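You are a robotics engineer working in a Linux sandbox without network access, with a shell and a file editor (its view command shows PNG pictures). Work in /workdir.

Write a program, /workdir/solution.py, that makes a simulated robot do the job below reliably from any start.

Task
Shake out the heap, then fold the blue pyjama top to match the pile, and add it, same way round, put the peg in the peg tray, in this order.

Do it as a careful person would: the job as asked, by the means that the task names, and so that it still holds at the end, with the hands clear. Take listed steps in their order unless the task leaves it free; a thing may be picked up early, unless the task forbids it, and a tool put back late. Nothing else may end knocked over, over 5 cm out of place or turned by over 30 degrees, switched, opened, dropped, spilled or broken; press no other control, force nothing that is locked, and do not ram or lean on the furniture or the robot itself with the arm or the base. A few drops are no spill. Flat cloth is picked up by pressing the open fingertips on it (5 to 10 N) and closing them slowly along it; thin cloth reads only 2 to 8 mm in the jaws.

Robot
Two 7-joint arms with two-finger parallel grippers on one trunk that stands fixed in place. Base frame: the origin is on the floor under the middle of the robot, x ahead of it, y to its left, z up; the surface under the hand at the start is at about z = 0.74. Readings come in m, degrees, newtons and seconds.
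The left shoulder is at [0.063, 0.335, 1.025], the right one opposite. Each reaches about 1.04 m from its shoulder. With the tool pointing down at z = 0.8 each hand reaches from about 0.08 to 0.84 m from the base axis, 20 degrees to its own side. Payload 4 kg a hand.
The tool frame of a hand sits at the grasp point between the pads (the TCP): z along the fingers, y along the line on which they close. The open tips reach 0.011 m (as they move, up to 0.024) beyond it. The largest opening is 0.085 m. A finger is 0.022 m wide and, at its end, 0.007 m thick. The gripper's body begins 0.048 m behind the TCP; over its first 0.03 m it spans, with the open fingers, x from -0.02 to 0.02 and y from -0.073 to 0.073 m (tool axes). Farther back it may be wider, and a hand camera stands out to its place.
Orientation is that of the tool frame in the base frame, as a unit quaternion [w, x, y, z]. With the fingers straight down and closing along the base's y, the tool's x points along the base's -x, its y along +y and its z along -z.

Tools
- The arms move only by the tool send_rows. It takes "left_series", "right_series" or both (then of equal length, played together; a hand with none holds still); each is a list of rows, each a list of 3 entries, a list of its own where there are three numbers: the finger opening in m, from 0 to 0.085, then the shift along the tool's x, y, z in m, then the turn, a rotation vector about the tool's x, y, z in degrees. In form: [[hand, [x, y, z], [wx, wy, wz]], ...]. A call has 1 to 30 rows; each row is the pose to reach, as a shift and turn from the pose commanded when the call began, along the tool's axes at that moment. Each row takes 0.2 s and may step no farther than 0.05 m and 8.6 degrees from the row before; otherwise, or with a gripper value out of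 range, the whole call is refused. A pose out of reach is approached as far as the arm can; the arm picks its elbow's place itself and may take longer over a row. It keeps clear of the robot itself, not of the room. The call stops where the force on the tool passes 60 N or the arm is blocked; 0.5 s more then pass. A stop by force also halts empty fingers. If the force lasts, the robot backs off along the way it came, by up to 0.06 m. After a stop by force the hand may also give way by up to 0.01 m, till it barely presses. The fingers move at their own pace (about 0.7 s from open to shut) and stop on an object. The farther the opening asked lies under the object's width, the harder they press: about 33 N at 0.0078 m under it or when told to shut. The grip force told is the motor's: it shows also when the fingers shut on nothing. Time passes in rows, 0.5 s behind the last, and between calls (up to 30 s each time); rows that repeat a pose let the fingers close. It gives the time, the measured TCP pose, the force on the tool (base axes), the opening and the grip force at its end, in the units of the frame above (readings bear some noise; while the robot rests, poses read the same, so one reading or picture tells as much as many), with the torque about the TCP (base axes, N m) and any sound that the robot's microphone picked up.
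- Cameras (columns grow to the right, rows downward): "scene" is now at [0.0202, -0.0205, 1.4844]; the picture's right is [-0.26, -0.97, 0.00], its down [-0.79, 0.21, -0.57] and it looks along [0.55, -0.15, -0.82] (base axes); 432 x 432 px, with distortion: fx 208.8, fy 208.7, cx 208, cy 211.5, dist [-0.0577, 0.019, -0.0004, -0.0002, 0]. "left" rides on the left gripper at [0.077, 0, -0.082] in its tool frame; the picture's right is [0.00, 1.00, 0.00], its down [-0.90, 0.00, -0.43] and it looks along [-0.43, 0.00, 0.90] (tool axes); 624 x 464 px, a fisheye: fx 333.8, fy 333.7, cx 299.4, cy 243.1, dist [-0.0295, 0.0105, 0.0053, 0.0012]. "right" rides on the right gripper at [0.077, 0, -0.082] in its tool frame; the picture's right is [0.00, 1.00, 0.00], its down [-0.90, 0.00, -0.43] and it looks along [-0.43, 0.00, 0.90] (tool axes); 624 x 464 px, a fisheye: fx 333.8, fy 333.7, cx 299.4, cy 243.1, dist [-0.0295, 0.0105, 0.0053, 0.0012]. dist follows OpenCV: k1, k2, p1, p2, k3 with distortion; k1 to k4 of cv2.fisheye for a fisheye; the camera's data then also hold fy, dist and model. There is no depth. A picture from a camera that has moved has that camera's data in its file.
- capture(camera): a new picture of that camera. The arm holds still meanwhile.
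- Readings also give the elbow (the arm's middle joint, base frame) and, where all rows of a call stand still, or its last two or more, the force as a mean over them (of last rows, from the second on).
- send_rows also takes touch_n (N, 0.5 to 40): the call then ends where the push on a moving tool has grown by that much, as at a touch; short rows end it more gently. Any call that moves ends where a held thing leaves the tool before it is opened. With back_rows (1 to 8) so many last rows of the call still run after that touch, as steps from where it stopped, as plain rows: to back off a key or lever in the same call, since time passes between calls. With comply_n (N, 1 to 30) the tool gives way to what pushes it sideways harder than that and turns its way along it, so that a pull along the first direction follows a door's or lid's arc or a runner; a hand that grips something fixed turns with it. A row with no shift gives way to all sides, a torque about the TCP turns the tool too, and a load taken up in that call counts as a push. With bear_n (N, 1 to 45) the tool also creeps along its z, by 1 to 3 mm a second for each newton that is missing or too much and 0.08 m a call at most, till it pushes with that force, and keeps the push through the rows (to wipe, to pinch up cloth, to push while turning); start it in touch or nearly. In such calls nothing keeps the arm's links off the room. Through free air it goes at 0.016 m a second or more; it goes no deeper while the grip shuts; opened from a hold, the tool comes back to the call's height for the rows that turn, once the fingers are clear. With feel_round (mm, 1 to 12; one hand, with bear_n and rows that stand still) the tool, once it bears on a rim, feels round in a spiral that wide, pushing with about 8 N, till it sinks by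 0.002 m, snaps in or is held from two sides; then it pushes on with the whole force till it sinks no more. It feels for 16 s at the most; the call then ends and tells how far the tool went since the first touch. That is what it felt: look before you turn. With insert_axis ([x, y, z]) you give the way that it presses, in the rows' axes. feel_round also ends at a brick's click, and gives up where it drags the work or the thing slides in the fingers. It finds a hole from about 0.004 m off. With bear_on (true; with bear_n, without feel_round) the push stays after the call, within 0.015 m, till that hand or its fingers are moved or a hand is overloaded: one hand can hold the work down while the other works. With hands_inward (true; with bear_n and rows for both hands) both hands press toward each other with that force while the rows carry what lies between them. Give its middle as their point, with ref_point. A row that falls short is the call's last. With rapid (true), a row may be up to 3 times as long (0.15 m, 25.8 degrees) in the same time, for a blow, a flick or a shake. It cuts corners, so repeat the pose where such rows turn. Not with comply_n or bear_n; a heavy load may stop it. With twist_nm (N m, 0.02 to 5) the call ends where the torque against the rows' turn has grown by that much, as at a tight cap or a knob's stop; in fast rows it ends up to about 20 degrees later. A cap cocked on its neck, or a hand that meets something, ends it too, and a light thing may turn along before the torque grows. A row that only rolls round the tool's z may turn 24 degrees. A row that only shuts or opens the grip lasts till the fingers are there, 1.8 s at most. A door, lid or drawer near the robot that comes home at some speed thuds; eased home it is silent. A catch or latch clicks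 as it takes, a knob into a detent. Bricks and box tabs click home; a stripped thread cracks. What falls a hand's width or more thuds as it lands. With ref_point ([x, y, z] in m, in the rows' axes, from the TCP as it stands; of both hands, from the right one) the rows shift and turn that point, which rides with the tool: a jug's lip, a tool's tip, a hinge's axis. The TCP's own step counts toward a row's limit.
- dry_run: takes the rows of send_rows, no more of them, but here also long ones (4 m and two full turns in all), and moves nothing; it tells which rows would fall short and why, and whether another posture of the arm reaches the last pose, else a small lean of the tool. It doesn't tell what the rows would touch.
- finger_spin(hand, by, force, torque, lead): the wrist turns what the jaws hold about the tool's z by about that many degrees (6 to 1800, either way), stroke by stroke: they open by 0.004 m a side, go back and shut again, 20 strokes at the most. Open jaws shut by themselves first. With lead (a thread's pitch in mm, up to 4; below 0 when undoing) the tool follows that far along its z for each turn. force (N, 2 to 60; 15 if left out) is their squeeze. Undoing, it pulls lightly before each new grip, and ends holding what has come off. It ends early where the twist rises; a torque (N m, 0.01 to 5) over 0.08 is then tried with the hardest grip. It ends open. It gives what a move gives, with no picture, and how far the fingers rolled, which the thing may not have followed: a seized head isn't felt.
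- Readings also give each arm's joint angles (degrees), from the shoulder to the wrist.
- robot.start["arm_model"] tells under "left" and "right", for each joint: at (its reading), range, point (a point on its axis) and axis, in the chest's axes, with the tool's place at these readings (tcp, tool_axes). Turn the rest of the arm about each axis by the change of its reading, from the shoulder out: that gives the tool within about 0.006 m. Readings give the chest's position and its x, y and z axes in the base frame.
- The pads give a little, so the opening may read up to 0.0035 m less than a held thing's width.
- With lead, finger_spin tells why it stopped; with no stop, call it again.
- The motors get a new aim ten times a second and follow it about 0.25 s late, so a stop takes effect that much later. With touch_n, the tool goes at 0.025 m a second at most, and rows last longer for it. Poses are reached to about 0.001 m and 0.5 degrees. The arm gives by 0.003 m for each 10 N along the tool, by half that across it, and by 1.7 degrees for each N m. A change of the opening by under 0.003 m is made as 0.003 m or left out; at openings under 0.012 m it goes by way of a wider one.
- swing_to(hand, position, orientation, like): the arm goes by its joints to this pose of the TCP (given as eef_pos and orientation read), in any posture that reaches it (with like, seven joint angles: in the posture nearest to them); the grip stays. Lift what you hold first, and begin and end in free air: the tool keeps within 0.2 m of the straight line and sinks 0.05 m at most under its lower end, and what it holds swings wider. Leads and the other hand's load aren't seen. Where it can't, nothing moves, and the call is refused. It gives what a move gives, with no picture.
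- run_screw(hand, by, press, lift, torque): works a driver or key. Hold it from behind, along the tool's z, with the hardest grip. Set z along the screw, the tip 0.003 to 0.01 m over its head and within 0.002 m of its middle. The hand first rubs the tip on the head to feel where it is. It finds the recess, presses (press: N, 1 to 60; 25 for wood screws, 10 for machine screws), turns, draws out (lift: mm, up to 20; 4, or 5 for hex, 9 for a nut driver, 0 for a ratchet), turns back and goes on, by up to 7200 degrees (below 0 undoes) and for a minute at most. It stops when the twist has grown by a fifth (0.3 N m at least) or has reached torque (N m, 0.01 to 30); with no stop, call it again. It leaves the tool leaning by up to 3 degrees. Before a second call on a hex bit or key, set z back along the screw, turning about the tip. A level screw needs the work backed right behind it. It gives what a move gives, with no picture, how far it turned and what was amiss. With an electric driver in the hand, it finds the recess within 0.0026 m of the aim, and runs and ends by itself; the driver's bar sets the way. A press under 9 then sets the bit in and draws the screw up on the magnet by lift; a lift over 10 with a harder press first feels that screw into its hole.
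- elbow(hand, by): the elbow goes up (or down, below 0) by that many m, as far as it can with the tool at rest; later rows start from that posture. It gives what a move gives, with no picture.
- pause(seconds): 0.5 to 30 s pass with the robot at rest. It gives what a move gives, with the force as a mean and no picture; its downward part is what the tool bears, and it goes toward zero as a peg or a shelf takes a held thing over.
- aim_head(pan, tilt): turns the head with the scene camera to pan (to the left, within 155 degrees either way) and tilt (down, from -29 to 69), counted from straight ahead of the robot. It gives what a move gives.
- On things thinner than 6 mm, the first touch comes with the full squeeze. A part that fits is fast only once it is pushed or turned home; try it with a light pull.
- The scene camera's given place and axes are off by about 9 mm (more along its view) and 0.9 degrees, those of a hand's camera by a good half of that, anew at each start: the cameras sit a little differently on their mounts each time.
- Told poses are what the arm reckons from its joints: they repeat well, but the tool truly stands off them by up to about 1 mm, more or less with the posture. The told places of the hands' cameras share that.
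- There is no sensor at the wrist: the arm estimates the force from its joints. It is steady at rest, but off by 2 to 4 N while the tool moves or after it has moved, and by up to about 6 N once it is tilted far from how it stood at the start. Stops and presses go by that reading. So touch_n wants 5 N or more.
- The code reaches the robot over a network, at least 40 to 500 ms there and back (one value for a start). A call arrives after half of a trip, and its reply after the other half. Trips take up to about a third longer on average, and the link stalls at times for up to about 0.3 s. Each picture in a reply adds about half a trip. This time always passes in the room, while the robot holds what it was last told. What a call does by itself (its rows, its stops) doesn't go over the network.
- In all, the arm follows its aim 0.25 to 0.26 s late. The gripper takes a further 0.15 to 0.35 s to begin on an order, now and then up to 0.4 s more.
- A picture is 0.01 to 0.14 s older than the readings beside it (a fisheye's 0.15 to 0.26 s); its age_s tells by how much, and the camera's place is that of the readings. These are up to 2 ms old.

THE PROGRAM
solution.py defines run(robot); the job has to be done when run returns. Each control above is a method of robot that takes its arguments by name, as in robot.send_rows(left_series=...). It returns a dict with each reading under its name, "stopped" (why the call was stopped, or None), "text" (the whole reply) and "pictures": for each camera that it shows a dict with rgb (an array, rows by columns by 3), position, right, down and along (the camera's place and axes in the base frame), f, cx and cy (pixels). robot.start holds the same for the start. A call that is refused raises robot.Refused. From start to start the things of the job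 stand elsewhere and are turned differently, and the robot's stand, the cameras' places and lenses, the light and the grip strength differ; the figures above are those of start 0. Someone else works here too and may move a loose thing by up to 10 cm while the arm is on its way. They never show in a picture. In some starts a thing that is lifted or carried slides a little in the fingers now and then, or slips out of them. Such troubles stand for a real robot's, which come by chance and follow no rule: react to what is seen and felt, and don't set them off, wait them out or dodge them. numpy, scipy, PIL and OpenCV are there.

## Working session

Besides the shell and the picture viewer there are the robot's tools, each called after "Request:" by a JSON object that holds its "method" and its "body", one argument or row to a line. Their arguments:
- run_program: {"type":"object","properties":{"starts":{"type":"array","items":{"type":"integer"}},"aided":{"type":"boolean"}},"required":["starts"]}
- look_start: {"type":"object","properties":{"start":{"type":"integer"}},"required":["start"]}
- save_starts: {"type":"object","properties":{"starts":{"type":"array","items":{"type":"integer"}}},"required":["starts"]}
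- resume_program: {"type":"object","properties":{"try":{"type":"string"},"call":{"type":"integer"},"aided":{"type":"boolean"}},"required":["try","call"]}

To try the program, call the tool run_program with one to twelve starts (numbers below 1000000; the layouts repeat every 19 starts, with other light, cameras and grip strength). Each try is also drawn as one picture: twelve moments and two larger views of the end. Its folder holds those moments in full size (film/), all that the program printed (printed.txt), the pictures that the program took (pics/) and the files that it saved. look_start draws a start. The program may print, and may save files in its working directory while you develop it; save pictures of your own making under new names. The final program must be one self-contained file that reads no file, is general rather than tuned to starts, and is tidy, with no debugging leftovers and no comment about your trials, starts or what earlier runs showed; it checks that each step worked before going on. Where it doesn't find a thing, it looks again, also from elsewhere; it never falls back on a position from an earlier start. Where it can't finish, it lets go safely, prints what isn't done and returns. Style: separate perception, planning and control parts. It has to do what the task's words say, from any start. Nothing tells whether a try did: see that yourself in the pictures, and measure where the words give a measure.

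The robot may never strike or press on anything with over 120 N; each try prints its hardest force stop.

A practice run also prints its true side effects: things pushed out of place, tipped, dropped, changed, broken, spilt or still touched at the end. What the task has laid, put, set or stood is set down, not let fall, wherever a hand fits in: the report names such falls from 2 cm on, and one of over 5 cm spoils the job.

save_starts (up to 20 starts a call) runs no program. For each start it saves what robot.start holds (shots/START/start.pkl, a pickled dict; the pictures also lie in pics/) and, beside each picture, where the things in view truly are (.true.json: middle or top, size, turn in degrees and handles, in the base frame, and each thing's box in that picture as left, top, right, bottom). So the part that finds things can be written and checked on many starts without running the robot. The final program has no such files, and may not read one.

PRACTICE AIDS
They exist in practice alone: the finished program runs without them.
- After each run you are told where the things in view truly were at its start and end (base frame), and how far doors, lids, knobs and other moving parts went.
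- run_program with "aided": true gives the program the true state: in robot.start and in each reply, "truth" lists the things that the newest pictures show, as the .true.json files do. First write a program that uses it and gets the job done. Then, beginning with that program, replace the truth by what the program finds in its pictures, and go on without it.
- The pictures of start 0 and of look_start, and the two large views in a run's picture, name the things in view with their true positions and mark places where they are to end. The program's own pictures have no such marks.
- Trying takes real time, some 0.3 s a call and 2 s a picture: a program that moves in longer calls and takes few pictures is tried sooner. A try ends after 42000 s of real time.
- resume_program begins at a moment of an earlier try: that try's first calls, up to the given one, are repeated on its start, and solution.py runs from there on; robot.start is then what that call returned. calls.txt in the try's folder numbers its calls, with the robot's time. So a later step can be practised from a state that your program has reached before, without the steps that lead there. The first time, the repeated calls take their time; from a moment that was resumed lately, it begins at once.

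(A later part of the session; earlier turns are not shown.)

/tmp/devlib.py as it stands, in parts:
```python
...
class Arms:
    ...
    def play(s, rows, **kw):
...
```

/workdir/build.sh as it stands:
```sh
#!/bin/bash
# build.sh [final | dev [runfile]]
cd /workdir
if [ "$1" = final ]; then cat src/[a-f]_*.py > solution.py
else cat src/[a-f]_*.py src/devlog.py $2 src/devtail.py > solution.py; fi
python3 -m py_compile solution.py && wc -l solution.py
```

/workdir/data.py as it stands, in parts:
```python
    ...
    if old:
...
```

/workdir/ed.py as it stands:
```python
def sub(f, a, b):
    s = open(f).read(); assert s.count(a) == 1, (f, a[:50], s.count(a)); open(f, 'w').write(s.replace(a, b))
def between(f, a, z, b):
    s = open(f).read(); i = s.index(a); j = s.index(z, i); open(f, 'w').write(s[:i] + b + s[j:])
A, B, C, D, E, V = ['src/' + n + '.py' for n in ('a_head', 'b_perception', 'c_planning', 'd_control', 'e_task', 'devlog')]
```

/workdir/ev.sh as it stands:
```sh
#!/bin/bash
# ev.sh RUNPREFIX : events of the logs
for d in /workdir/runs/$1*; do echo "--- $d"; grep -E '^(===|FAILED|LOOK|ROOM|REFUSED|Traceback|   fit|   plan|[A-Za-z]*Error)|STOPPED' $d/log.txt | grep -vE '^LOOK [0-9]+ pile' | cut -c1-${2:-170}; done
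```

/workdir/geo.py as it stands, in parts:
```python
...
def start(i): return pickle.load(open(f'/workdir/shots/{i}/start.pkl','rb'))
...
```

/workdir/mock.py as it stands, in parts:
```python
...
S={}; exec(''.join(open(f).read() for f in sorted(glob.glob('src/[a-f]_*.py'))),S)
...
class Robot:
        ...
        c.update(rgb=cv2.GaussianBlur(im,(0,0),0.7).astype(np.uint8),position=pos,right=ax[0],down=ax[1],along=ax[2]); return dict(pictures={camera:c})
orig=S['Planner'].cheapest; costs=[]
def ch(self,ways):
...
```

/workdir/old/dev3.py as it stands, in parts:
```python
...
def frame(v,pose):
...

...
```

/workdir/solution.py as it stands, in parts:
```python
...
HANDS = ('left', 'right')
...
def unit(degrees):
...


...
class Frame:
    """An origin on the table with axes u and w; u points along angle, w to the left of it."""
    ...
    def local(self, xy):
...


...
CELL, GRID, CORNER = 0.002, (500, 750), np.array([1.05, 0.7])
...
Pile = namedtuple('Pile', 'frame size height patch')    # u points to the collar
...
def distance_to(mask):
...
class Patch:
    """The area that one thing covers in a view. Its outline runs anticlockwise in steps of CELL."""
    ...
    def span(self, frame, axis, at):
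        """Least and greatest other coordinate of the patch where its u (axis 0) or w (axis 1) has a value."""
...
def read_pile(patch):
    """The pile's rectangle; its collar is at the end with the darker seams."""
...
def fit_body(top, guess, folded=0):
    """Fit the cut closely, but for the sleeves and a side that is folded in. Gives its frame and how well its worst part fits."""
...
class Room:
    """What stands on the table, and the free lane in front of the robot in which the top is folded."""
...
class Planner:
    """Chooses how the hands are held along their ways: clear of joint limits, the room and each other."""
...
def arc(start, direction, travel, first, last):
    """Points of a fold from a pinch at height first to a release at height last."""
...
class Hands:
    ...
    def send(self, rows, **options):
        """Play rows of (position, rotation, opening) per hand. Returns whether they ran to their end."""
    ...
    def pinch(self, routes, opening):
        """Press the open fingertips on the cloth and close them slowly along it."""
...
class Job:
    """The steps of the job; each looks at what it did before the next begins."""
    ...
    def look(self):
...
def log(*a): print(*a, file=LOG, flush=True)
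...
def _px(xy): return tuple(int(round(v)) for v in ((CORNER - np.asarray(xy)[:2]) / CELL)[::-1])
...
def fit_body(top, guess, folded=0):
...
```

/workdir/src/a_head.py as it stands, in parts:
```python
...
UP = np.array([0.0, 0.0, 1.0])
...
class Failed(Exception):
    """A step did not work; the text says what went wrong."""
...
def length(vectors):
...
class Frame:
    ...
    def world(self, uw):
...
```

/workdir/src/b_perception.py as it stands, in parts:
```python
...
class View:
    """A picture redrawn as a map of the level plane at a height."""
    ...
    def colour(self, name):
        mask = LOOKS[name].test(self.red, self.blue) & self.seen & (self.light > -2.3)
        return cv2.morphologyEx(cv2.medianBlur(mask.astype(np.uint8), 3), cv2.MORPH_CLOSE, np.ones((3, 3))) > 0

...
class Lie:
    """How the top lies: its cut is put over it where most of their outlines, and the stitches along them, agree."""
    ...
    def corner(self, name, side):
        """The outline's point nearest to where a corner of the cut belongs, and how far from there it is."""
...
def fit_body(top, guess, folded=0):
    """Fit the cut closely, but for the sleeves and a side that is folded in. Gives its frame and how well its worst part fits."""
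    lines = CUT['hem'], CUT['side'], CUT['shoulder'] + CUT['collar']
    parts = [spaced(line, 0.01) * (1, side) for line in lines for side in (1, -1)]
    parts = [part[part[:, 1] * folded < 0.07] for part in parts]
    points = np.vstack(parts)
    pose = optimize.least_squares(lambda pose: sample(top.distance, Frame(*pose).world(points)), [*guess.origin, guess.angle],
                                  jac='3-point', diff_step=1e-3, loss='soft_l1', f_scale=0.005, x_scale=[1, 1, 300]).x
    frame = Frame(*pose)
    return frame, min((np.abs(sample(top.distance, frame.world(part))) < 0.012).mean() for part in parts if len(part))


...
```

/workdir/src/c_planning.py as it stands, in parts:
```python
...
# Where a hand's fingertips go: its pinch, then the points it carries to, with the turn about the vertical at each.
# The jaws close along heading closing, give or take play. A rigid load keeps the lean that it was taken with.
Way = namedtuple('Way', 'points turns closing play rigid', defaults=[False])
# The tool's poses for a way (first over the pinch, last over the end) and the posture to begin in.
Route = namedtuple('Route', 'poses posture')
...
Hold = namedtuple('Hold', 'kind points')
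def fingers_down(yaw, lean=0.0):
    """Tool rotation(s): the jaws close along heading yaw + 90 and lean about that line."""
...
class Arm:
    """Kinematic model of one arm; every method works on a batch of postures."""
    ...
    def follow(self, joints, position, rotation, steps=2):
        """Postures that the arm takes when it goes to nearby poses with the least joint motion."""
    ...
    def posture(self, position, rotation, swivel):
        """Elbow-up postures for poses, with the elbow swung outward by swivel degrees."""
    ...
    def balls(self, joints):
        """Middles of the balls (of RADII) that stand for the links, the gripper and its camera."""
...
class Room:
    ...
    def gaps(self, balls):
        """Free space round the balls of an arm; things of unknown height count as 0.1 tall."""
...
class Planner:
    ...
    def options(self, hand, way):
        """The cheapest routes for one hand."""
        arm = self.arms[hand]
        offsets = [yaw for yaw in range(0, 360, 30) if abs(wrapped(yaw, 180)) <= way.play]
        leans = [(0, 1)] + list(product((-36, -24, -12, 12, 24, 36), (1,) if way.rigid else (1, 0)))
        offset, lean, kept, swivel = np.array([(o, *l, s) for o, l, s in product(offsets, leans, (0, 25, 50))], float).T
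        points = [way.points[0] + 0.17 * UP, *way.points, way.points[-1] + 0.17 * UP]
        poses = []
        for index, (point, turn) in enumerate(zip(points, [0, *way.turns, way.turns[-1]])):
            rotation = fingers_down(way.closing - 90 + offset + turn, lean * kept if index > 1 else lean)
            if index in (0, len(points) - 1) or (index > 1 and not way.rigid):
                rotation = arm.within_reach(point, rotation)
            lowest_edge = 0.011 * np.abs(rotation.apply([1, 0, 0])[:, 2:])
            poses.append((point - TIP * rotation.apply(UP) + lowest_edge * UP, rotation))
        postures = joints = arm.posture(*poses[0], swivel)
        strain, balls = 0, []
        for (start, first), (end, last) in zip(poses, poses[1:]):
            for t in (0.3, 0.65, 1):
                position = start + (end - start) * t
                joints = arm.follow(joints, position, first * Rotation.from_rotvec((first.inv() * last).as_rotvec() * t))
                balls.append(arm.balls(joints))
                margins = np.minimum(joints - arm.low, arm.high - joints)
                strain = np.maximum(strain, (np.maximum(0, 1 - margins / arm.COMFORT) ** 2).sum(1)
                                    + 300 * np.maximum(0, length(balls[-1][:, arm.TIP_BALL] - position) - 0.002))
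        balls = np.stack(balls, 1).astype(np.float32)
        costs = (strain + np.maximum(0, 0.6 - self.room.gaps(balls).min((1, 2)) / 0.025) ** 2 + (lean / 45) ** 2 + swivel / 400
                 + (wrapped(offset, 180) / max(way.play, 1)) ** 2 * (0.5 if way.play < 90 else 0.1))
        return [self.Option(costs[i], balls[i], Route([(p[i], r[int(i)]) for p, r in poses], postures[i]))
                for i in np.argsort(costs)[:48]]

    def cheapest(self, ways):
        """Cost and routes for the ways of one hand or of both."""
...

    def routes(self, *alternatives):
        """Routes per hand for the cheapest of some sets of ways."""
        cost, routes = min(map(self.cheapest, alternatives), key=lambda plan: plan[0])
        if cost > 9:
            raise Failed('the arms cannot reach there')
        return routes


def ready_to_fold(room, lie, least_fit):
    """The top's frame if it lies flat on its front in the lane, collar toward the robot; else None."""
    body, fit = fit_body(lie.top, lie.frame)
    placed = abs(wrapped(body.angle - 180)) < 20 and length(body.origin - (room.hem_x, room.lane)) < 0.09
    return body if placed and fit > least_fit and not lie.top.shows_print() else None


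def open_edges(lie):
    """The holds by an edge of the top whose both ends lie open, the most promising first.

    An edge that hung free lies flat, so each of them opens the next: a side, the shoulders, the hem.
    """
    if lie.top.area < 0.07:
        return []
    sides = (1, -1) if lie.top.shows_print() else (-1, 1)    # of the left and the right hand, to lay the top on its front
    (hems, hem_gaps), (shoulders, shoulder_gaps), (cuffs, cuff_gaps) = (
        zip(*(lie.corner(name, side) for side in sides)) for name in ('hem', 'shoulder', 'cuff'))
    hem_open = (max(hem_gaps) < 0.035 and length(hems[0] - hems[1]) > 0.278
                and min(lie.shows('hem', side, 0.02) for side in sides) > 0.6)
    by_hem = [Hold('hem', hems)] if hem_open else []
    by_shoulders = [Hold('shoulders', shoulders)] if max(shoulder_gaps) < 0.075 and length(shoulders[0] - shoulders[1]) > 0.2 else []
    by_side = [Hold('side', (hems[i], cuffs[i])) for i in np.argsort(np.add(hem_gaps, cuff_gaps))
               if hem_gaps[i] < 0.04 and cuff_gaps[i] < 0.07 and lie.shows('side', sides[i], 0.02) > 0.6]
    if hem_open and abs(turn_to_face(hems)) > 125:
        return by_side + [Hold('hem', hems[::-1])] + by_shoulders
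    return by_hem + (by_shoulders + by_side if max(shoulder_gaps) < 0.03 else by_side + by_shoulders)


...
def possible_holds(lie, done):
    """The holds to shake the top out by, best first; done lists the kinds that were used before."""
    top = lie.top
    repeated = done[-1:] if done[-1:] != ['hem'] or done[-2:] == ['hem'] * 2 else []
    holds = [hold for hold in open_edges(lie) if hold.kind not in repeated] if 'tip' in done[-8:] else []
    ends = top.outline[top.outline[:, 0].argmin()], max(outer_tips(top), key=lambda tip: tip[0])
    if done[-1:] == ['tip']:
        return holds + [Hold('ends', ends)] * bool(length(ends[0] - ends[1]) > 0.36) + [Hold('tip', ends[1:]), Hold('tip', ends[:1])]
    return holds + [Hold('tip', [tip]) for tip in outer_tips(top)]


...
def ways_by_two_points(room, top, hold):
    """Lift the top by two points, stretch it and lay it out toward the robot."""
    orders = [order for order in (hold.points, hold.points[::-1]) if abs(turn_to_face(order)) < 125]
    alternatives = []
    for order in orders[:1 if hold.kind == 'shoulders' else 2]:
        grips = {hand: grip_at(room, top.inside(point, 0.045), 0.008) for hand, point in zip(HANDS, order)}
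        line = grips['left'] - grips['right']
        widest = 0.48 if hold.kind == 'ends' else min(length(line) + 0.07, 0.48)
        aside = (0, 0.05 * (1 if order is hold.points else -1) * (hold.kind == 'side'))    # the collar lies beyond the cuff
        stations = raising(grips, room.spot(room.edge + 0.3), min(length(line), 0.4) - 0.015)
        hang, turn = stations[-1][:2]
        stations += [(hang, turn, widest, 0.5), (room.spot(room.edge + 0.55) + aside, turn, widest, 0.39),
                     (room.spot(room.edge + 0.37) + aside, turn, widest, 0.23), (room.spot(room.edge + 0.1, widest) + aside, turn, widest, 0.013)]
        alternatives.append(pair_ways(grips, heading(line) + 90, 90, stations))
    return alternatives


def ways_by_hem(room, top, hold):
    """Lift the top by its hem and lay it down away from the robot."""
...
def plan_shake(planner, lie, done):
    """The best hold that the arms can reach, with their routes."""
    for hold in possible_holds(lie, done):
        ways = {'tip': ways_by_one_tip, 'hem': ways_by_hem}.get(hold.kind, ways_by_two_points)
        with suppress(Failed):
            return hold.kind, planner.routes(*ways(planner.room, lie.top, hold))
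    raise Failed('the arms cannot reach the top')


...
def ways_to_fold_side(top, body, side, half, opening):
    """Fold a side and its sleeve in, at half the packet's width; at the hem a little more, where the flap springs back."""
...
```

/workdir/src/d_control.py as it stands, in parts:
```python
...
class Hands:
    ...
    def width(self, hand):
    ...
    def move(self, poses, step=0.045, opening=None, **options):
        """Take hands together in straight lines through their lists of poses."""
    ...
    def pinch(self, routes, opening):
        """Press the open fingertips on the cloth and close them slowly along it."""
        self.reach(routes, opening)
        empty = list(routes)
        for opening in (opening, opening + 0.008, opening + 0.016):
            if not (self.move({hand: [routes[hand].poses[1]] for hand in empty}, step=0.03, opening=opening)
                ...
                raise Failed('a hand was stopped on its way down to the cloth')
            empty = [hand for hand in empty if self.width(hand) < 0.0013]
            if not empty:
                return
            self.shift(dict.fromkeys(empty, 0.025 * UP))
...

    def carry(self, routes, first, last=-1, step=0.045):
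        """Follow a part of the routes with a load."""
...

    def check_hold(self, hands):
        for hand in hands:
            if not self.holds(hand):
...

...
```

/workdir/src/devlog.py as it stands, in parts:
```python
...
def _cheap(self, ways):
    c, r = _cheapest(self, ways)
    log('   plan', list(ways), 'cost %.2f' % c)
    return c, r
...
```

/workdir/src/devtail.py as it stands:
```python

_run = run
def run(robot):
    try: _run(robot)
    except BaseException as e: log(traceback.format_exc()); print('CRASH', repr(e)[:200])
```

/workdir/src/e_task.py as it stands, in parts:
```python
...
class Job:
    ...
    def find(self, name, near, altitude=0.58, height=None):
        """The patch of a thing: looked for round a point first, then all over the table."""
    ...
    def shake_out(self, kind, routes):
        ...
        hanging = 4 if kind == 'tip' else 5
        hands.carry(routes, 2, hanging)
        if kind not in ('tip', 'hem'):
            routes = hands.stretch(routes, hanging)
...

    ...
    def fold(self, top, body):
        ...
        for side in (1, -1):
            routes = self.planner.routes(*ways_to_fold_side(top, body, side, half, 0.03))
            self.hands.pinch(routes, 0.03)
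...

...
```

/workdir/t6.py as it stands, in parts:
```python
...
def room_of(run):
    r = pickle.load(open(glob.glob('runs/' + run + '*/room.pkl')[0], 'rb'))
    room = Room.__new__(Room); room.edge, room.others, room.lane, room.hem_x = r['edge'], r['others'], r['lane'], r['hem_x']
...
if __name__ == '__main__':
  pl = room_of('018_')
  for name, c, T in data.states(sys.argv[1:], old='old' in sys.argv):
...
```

View /workdir/view/a.png

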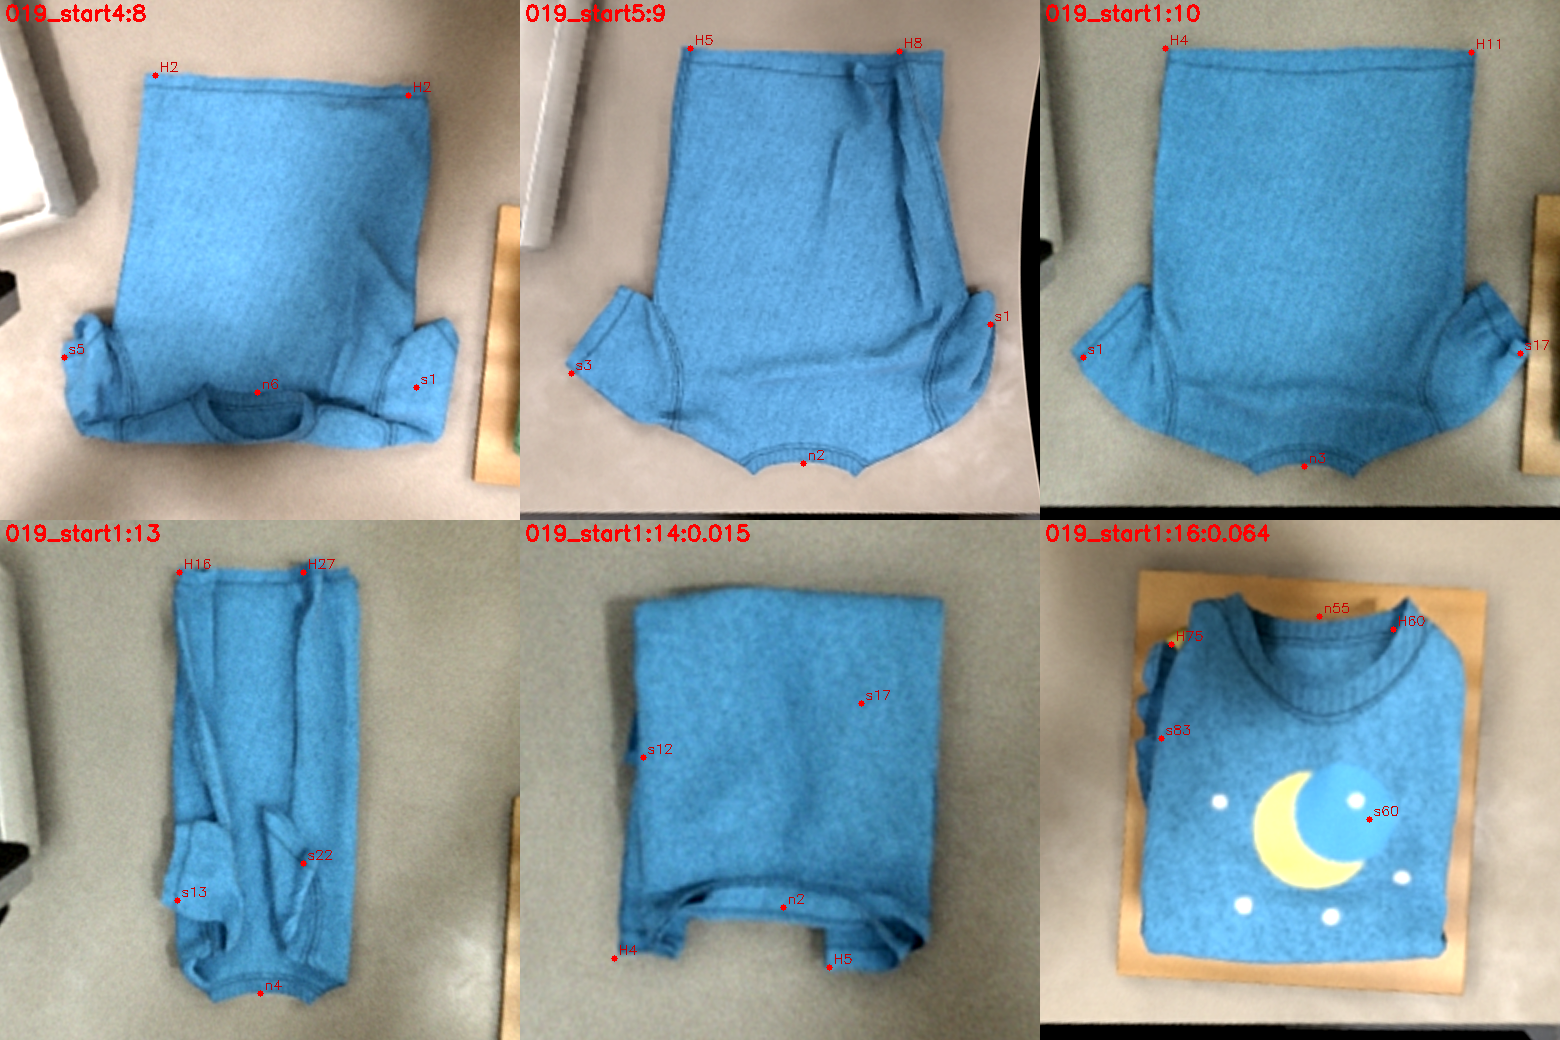

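```bash
cd /workdir && python3 - <<'EOF'
from ed import *
# ways with tilts
sub(C, """# The jaws close along heading closing, give or take play. A rigid load keeps the lean that it was taken with.
Way = namedtuple('Way', 'points turns closing play rigid', defaults=[False])""",
"""# The jaws close along heading closing, give or take play. A rigid load keeps the lean that it was taken with.
# Step by step along the way the fingers are tilted by the rotation vector tilt.
Way = namedtuple('Way', 'points turns closing play rigid tilt', defaults=[False, np.zeros(3)])""")
sub(C, """            rotation = fingers_down(way.closing - 90 + offset + turn, lean * kept if index > 1 else lean)
""", """            tilt = Rotation.from_rotvec(way.tilt * np.clip((index - 1) / (len(way.points) - 1), 0, 1), degrees=True)
            rotation = tilt * fingers_down(way.closing - 90 + offset + turn, lean * kept if index > 1 else lean)
""")
between(C, '    def routes(self', '\n\ndef ready_to_fold', '''    def routes(self, alternatives, limit=6):
        """Routes per hand for the cheapest of some sets of ways."""
        cost, routes = min(map(self.cheapest, alternatives), key=lambda plan: plan[0], default=(np.inf, None))
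        if cost > limit:
            raise Failed('the arms cannot reach there')
        return routes
''')
between(C, '    for hold in possible_holds(lie, done):', "    raise Failed('the arms cannot reach the top')", '''    holds = possible_holds(lie, done)
    for limit, hold in product((2.5, 6), holds):
        ways = {'tip': ways_by_one_tip, 'hem': ways_by_hem}.get(hold.kind, ways_by_two_points)
        with suppress(Failed):
            return hold.kind, planner.routes(ways(planner.room, lie.top, hold), limit)
''')
s = open(E).read().replace('planner.routes(*ways', 'planner.routes(ways'); open(E, 'w').write(s)
sub(C, "length(hems[0] - hems[1]) > 0.278", "length(hems[0] - hems[1]) > 0.268")
sub(C, "aside = (0, 0.05 *", "aside = (0, 0.02 *")
sub(C, "    repeated = done[-1:] if done[-1:] != ['hem'] or done[-2:] == ['hem'] * 2 else []\n", "    repeated = [kind for kind in done[-1:] if kind == 'side' or done[-2:] == [kind] * 2]\n")
sub(B, "cv2.MORPH_CLOSE, np.ones((3, 3))) > 0", "cv2.MORPH_CLOSE, np.ones((gap, gap))) > 0")
sub(B, "        return cv2.morphologyEx", "        gap = 9 if name == 'peg' else 3    # the peg's spring parts its colour in two\n        return cv2.morphologyEx")
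sub(B, "frame.world(part))) < 0.012).mean()", "frame.world(part))) < 0.015).mean()")
sub(D, """            empty = [hand for hand in empty if self.width(hand) < 0.0013]
""", """            empty = [hand for hand in empty if not 0.0016 < self.width(hand) < 0.022]
""")
sub(D, """    def check_hold(self""", """    def lift(self, routes, step=0.045):
        \"\"\"Begin to carry; if the cloth slips from a hand, put it back.\"\"\"
        try:
            self.carry(routes, 2, 3, step)
        except Failed:
            self.move({hand: [(route.poses[1][0] + 0.01 * UP, route.poses[1][1])] for hand, route in routes.items()}, step)
            raise

    def check_hold(self""")
sub(E, "        hands.carry(routes, 2, hanging)\n", "        hands.lift(routes)\n        hands.carry(routes, 3, hanging)\n")
EOF
sed -i "s/pl = room_of('018_')/pl = room_of(sys.argv[1])/" t6.py
cat > t7.py <<'EOF'
from sv import *
import t6, pickle
pl = t6.room_of('019_start5'); room = pl.room
def load(run, n): return View(pickle.load(open(glob.glob('runs/%s/look_%02d_*.pkl' % (run, n))[0], 'rb')), 0.004).find('top')
def explain(ways):
    c, routes = pl.cheapest(ways); print('cost %.2f' % c, {h: '%.2f' % pl.options(h, w)[0].cost for h, w in ways.items()})
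    B = {}
    for h, r in routes.items():
        arm = pl.arms[h]; q = r.posture[None]; bs = []
        for p, R in r.poses:
            q = arm.follow(q, p[None], Rotation.concatenate([R]), 8); bs.append(arm.balls(q)[0]); 
            print('   ', h, p, 'tilt %.0f' % np.degrees(np.arccos(-R.apply(UP)[2].clip(-1, 1))), q[0].round().astype(int), 'room %.3f' % room.gaps(bs[-1]).min())
        B[h] = np.array(bs)
    g = length(B['left'][:, :, None] - B['right'][:, None]) - Arm.RADII[:, None] - Arm.RADII
    print('   gaps', g.min((1, 2)), np.unravel_index(g.argmin(), g.shape))
top = load('019_start5', 9); lie = Lie(top)
hems = [lie.corner('hem', s)[0] for s in (-1, 1)]
explain(ways_by_hem(room, top, Hold('hem', hems))[0])
for w in ways_to_fold_side(top, lie.frame, -1, 0.093, 0.03): explain(w)
EOF
python3 t7.py
```

```text
cost 0.69 {'left': '0.49', 'right': '0.20'}
    left [0.682 0.321 0.941] tilt 12 [ -4  45 -21  62  28  72 103] room 0.082
    left [0.682 0.321 0.771] tilt 12 [ -2  56 -17  73  33  52  95] room 0.059
    left [0.642 0.32  0.956] tilt 12 [ -5  39 -22  71  27  70 100] room 0.096
    left [0.46  0.338 1.146] tilt 12 [-15   9 -27  81  15  87 109] room 0.286
    left [0.278 0.335 1.266] tilt 12 [-23 -14 -23  77   5 110 123] room 0.398
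    left [0.248 0.335 1.206] tilt 12 [-23 -21 -20  93   3 101 125] room 0.346
    left [0.428 0.335 1.076] tilt 12 [-25   6 -37  97  16  75 104] room 0.216
    left [0.698 0.335 0.778] tilt 12 [ -9  60 -30  68  44  59  90] room 0.060
    left [0.698 0.335 0.948] tilt 12 [ -9  50 -34  56  38  79  99] room 0.088
    right [0.672 0.101 0.941] tilt 24 [32 50 -2 53 -5 54 28] room 0.174
    right [0.676 0.104 0.771] tilt 12 [33 70 -1 38 -5 62 28] room 0.059
    right [0.634 0.101 0.956] tilt 18 [34 49 -1 50 -5 64 25] room 0.180
    right [0.457 0.079 1.146] tilt 12 [44 28 -1 52 -3 88 15] room 0.334
    right [0.278 0.076 1.266] tilt 12 [ 60  16  -3  48   2 104  -2] room 0.347
    right [0.248 0.076 1.206] tilt 12 [63 11 -4 67  2 91 -7] room 0.351
    right [0.428 0.076 1.076] tilt 12 [47 24  2 71 -4 73 15] room 0.266
    right [0.695 0.075 0.778] tilt 18 [ 30  65   1  50 -10  49  36] room 0.064
    right [0.693 0.074 0.948] tilt 23 [ 30  50   2  51 -10  57  35] room 0.181
   gaps [0.059 0.06  0.059 0.092 0.092 0.092 0.092 0.093 0.095] (2, 16, 15)
cost 4.75 {'left': '0.00', 'right': '1.14'}
    left [0.682 0.328 0.94 ] tilt 24 [-28  41 -46  87  42  44 -26] room 0.080
    left [0.682 0.328 0.77 ] tilt 24 [-18  52 -27  95  58  20 -43] room 0.040
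    left [0.682 0.319 0.789] tilt 24 [-18  50 -30  95  56  23 -42] room 0.049
    left [0.68  0.298 0.798] tilt 24 [-16  49 -30  95  56  24 -44] room 0.070
    left [0.678 0.277 0.793] tilt 24 [-12  49 -28  96  57  23 -47] room 0.078
    left [0.677 0.269 0.778] tilt 24 [-10  50 -25  96  58  21 -50] room 0.063
    left [0.677 0.269 0.948] tilt 24 [-21  39 -46  86  44  46 -33] room 0.133
    right [0.38  0.43  0.939] tilt 46 [ 85  58  19  51  23  41 -71] room 0.105
    right [0.382 0.433 0.77 ] tilt 36 [ 81  76  14  34  20  50 -65] room 0.048
    right [0.378 0.4   0.835] tilt 38 [ 83  64  16  53  22  41 -69] room 0.109
    right [0.372 0.324 0.865] tilt 36 [ 84  52  17  71  24  36 -68] room 0.143
    right [0.365 0.246 0.843] tilt 36 [ 88  47  23  91  28  23 -75] room 0.121
    right [0.362 0.214 0.784] tilt 36 [ 92  52  29  99  30  11 -81] room 0.062
    right [0.362 0.214 0.954] tilt 36 [ 85  33  17  92  30  35 -69] room 0.232
   gaps [-0.016  0.011 -0.016  0.022  0.093  0.136  0.137] (2, 0, 8)
cost 2.99 {'left': '0.00', 'right': '2.97'}
    left [0.394 0.439 0.938] tilt 0 [-19  14   0 113   0  54  23] room 0.088
    left [0.394 0.439 0.768] tilt 0 [-18  35   0 124   0  21  23] room 0.019
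    left [0.392 0.407 0.834] tilt 0 [-13  24   0 124   0  32  19] room 0.054
    left [0.385 0.33  0.863] tilt 0 [  0  19   0 124   0  37   6] room 0.117
    left [0.378 0.252 0.841] tilt 0 [ 13  22  -1 125   1  33  -9] room 0.131
    left [0.375 0.22  0.782] tilt 0 [ 19  31  -1 127   1  21 -15] room 0.072
    left [0.375 0.22  0.952] tilt 0 [ 18  10  -1 114   0  56 -14] room 0.220
    right [0.676 0.317 0.937] tilt 53 [ 59  61  19  51  12  21 -44] room 0.088
    right [0.679 0.321 0.77 ] tilt 36 [ 52  86   8  10  10  52 -33] room 0.048
    right [0.679 0.305 0.786] tilt 48 [ 45  70  -3  54  10   8 -29] room 0.049
    right [0.678 0.286 0.796] tilt 42 [ 43  69  -5  51  11  19 -27] room 0.064
    right [0.677 0.266 0.792] tilt 39 [ 42  68  -6  52  11  22 -26] room 0.062
    right [0.676 0.257 0.777] tilt 39 [ 42  68  -5  54  11  19 -26] room 0.048
    right [0.675 0.257 0.947] tilt 42 [ 41  55  -7  52  10  31 -25] room 0.146
   gaps [0.13  0.12  0.148 0.107 0.067 0.064 0.059] (6, 16, 8)
```

```bash
cd /workdir && grep -nE '^ *(9[6-9]|10[0-4])\b' runs/019_start1/calls.txt | cut -c1-120; grep -E '^#(98|99|100|101) ' runs/019_start1/log.txt | cut -c1-60; cat > mkexp.py <<'EOF'
"""mkexp.py RUN -> src/exproom.py : lets a resumed run skip the survey"""
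import sys, pickle, glob, numpy as np, sv, base64, zlib
r = pickle.load(open(glob.glob('runs/' + sys.argv[1] + '*/room.pkl')[0], 'rb'))
blob = dict(mount={h: v.tolist() for h, v in r['mount'].items()}, edge=float(r['edge']), lane=float(r['lane']), hem_x=float(r['hem_x']), pileh=float(r['pileh']), start=r['start'], others=np.argwhere(r['others'] == 0).astype(np.int16).tolist())
pile = sv.read_pile(sv.View(r['pilecam'], r['pileh']).find('pile'))
blob['pile'] = (pile.frame.origin.tolist(), float(pile.frame.angle), pile.size.tolist(), float(pile.height), pile.patch.outline.round(4).tolist())
open('src/exproom.py', 'w').write('''
import base64, zlib, types
BLOB = pickle.loads(zlib.decompress(base64.b64decode(%r)))
def resumed(robot):
    robot.start.update(BLOB['start'])
    job = Job(robot); job.hands.mount_error = {h: np.array(v) for h, v in BLOB['mount'].items()}
    room = job.room = Room.__new__(Room); room.edge, room.lane, room.hem_x = BLOB['edge'], BLOB['lane'], BLOB['hem_x']
    m = np.zeros(GRID, bool); m[tuple(np.array(BLOB['others']).T)] = True; room.others = distance_to(m)
    o, a, size, h, line = BLOB['pile']
    view = types.SimpleNamespace(seen=np.ones(GRID, bool), height=BLOB['pileh'])
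    room.pile = Pile(Frame(*o, a), np.array(size), h, Patch(view, np.array([_px(p) for p in line], np.int32)[:, None]))
    job.planner = Planner(job.hands.arms, room)
    return job
''' % base64.b64encode(zlib.compress(pickle.dumps(blob))).decode())
EOF
python3 mkexp.py 019_start1; cat > src/exp1.py <<'EOF'

def side_ways(top, body, side, half, opening, tilt, taper=0.012, heights=(0.012, 0.016), along=0):
    uw = body.local(top.points) * (1, side)
    outermost = uw[np.argmax(np.where(uw[:, 0] > 0.26, uw @ (0.3, 1), -1))]
    sleeve = uw[length(uw - outermost) < 0.03, 0].mean().clip(0.29, 0.35)
    inward = body.angle - 90 * side
    ways = []
    for u, line, release in ((0.022, half - taper, heights[0]), (sleeve, half, heights[1])):
        w = (side * top.span(body, 0, u)).max() - 0.021
        travel = 2 * (w - opening / 2 - line)
        ways.append(Way(arc(body.world((u, side * w)), inward, travel, 0.004, release), [0] * 5, inward + along, 30, tilt=tilt * np.r_[unit(inward + 90), 0]))
    return [dict(zip(HANDS, order)) for order in (ways, ways[::-1])]

def slide_off(hands, routes, opening, drift):
    rows = {h: [(hands.aim[h][0] + drift * t, hands.aim[h][1], opening) for t in (0, 0, 0, 0.25, 0.5, 0.75, 1)] for h in routes}
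    hands.send(rows)
    hands.move({h: [(hands.aim[h][0] + 0.03 * UP + drift * 0.3, hands.aim[h][1]), r.poses[-1]] for h, r in routes.items()})

def run(robot):
    job = resumed(robot); hands = job.hands
    top = job.look(); body = fit_body(top, Lie(top).frame)[0]
    half = job.room.pile.size[1] / 2
    for side, tilt in ((1, 0), (-1, 30)):
        routes = job.planner.routes(side_ways(top, body, side, half, 0.03, tilt))
        hands.pinch(routes, 0.03)
        hands.carry(routes, 2, step=0.025)
        slide_off(hands, routes, 0.016, np.r_[-0.04 * side * body.axes[1], 0])
        top = job.look()
        if side == 1: body = fit_body(top, body, side)[0]
    top = job.find('top', body.world((0.2, 0)), 0.42)
EOF
cat src/exproom.py src/exp1.py > /tmp/e.py; ./build.sh dev /tmp/e.py
cat > mock2.py <<'EOF'
"""runs solution.py's run() on the mock from a stage"""
import sys, re
src = open('mock.py').read(); exec(src[:src.index("orig=S['Planner']")])
import os; os.makedirs('/tmp/mk', exist_ok=True)
r = Robot(int(sys.argv[1])); r.stage = int(sys.argv[2]); r.hem = np.array([0.69, 0.06]); r.place = (np.array([0.69, 0.11]), r.hem, 0)
r.r.update(time_s=0, text=''); code = open('solution.py').read(); os.chdir('/tmp/mk'); G = {}; exec(code, G); G['run'](r)
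print(os.popen("grep -vE '^#' log.txt | cut -c1-250 | tail -%s" % (sys.argv[3] if len(sys.argv) > 3 else 20)).read())
EOF
python3 mock2.py 1 3
```

```text
96:96 329.4 s send_rows
97:97 334.3 s swing_to
98:98 338.3 s swing_to
99:99 339.9 s send_rows
100:100 340.0 s capture
101:101 343.4 s send_rows
102:102 346.9 s swing_to
103:103 348.9 s swing_to
104:104 350.8 s send_rows
#98 swing_to 3s t=338.3 | L p[0.512,0.14,1.231] f[-1.7,0.6,-
#99 rows1 1s t=339.9 | L p[0.512,0.14,1.23] f[-2.0,0.8,-0.4]
#100 cap left {"top_z": 0.763, "own_corners": [[0.652, 0.194
#101 rows1 2s t=343.4 | L p[0.512,0.14,1.23] f[-1.7,0.9,-0.3
1325 solution.py
LOOK 1 top mid [0.499 0.072] area 0.1349 whole True rect [0.438 0.384] 178.7 print False
   fit [0.714 0.067] 178.7 fit 1.00
   plan ['left', 'right'] cost 0.13
   plan ['left', 'right'] cost 0.11
   route left [[0.379, -0.093, 0.744], [0.379, -0.075, 0.781], [0.38, -0.032, 0.799], [0.381, 0.011, 0.787], [0.381, 0.028, 0.756]] tilts [0, 0, 0, 0, 0, 0, 0]
   route right [[0.69, -0.059, 0.744], [0.69, -0.05, 0.765], [0.69, -0.028, 0.774], [0.691, -0.005, 0.769], [0.691, 0.004, 0.753]] tilts [8, 0, 5, 5, 8, 8, 14]
LOOK 2 top mid [0.498 0.111] area 0.1082 whole True rect [0.437 0.3  ] 175.3 print False
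   fit [0.71 0.06] 176.6 fit 0.75
   plan ['left', 'right'] cost 0.60
   plan ['left', 'right'] cost 1.02
   route left [[0.696, 0.195, 0.746], [0.696, 0.184, 0.77], [0.694, 0.157, 0.781], [0.693, 0.129, 0.774], [0.692, 0.118, 0.754]] tilts [11, 11, 14, 19, 25, 32, 32]
   route right [[0.383, 0.267, 0.744], [0.382, 0.244, 0.792], [0.378, 0.187, 0.814], [0.375, 0.131, 0.798], [0.374, 0.107, 0.756]] tilts [8, 0, 7, 14, 22, 29, 29]
LOOK 3 top mid [0.502 0.082] area 0.0787 whole True rect [0.44  0.195] 177.9 print False
LOOK 4 top mid [0.502 0.082] area 0.0787 whole True rect [0.441 0.195] 177.9 print False
```

Request:
{"method": "resume_program", "body": {
  "try": "019_start1",
  "call": 100,
  "aided": true
}}

```text
start 1: the program ran to its end; ended at 439 s after 28 calls; force stops 0; side effects: none; picture: runs/020_start1/film.png
truly, at the start (base frame, m): blue pyjama top middle [0.453, 0.069, 0.772], its own corners (two of the hem, then the upper outer ends) [[0.374, 0.065, 0.741], [0.446, 0.073, 0.741], [0.502, -0.029, 0.741], [0.398, 0.146, 0.741]], the middle of its top edge [0.537, 0.046, 0.745], 20% lying open; peg middle [0.357, -0.557, 0.748], turned -153.0 degrees; peg tray top [0.716, -0.579, 0.744], turned -104.0 degrees; folded yellow pyjama top middle [0.362, -0.292, 0.779], turned -92.0 degrees; folded green pyjama top middle [0.36, -0.291, 0.758], turned -95.0 degrees; peg tray middle [0.716, -0.579, 0.755], turned -104.0 degrees; linen board middle [0.359, -0.289, 0.744], turned -93.0 degrees
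truly, at the end (base frame, m): blue pyjama top middle [0.423, 0.043, 0.748], its own corners (two of the hem, then the upper outer ends) [[0.641, 0.065, 0.758], [0.629, 0.01, 0.775], [0.323, 0.016, 0.756], [0.305, 0.047, 0.759]], the middle of its top edge [0.233, 0.066, 0.742], 51% lying open; peg middle [0.357, -0.557, 0.748], turned -153.0 degrees; peg tray top [0.716, -0.579, 0.744], turned -104.0 degrees; folded yellow pyjama top middle [0.362, -0.292, 0.779], turned -92.0 degrees; washing tub middle [0.577, 0.418, 0.782], turned -174.0 degrees; folded green pyjama top middle [0.36, -0.291, 0.758], turned -95.0 degrees; linen board middle [0.359, -0.289, 0.744], turned -93.0 degrees
```

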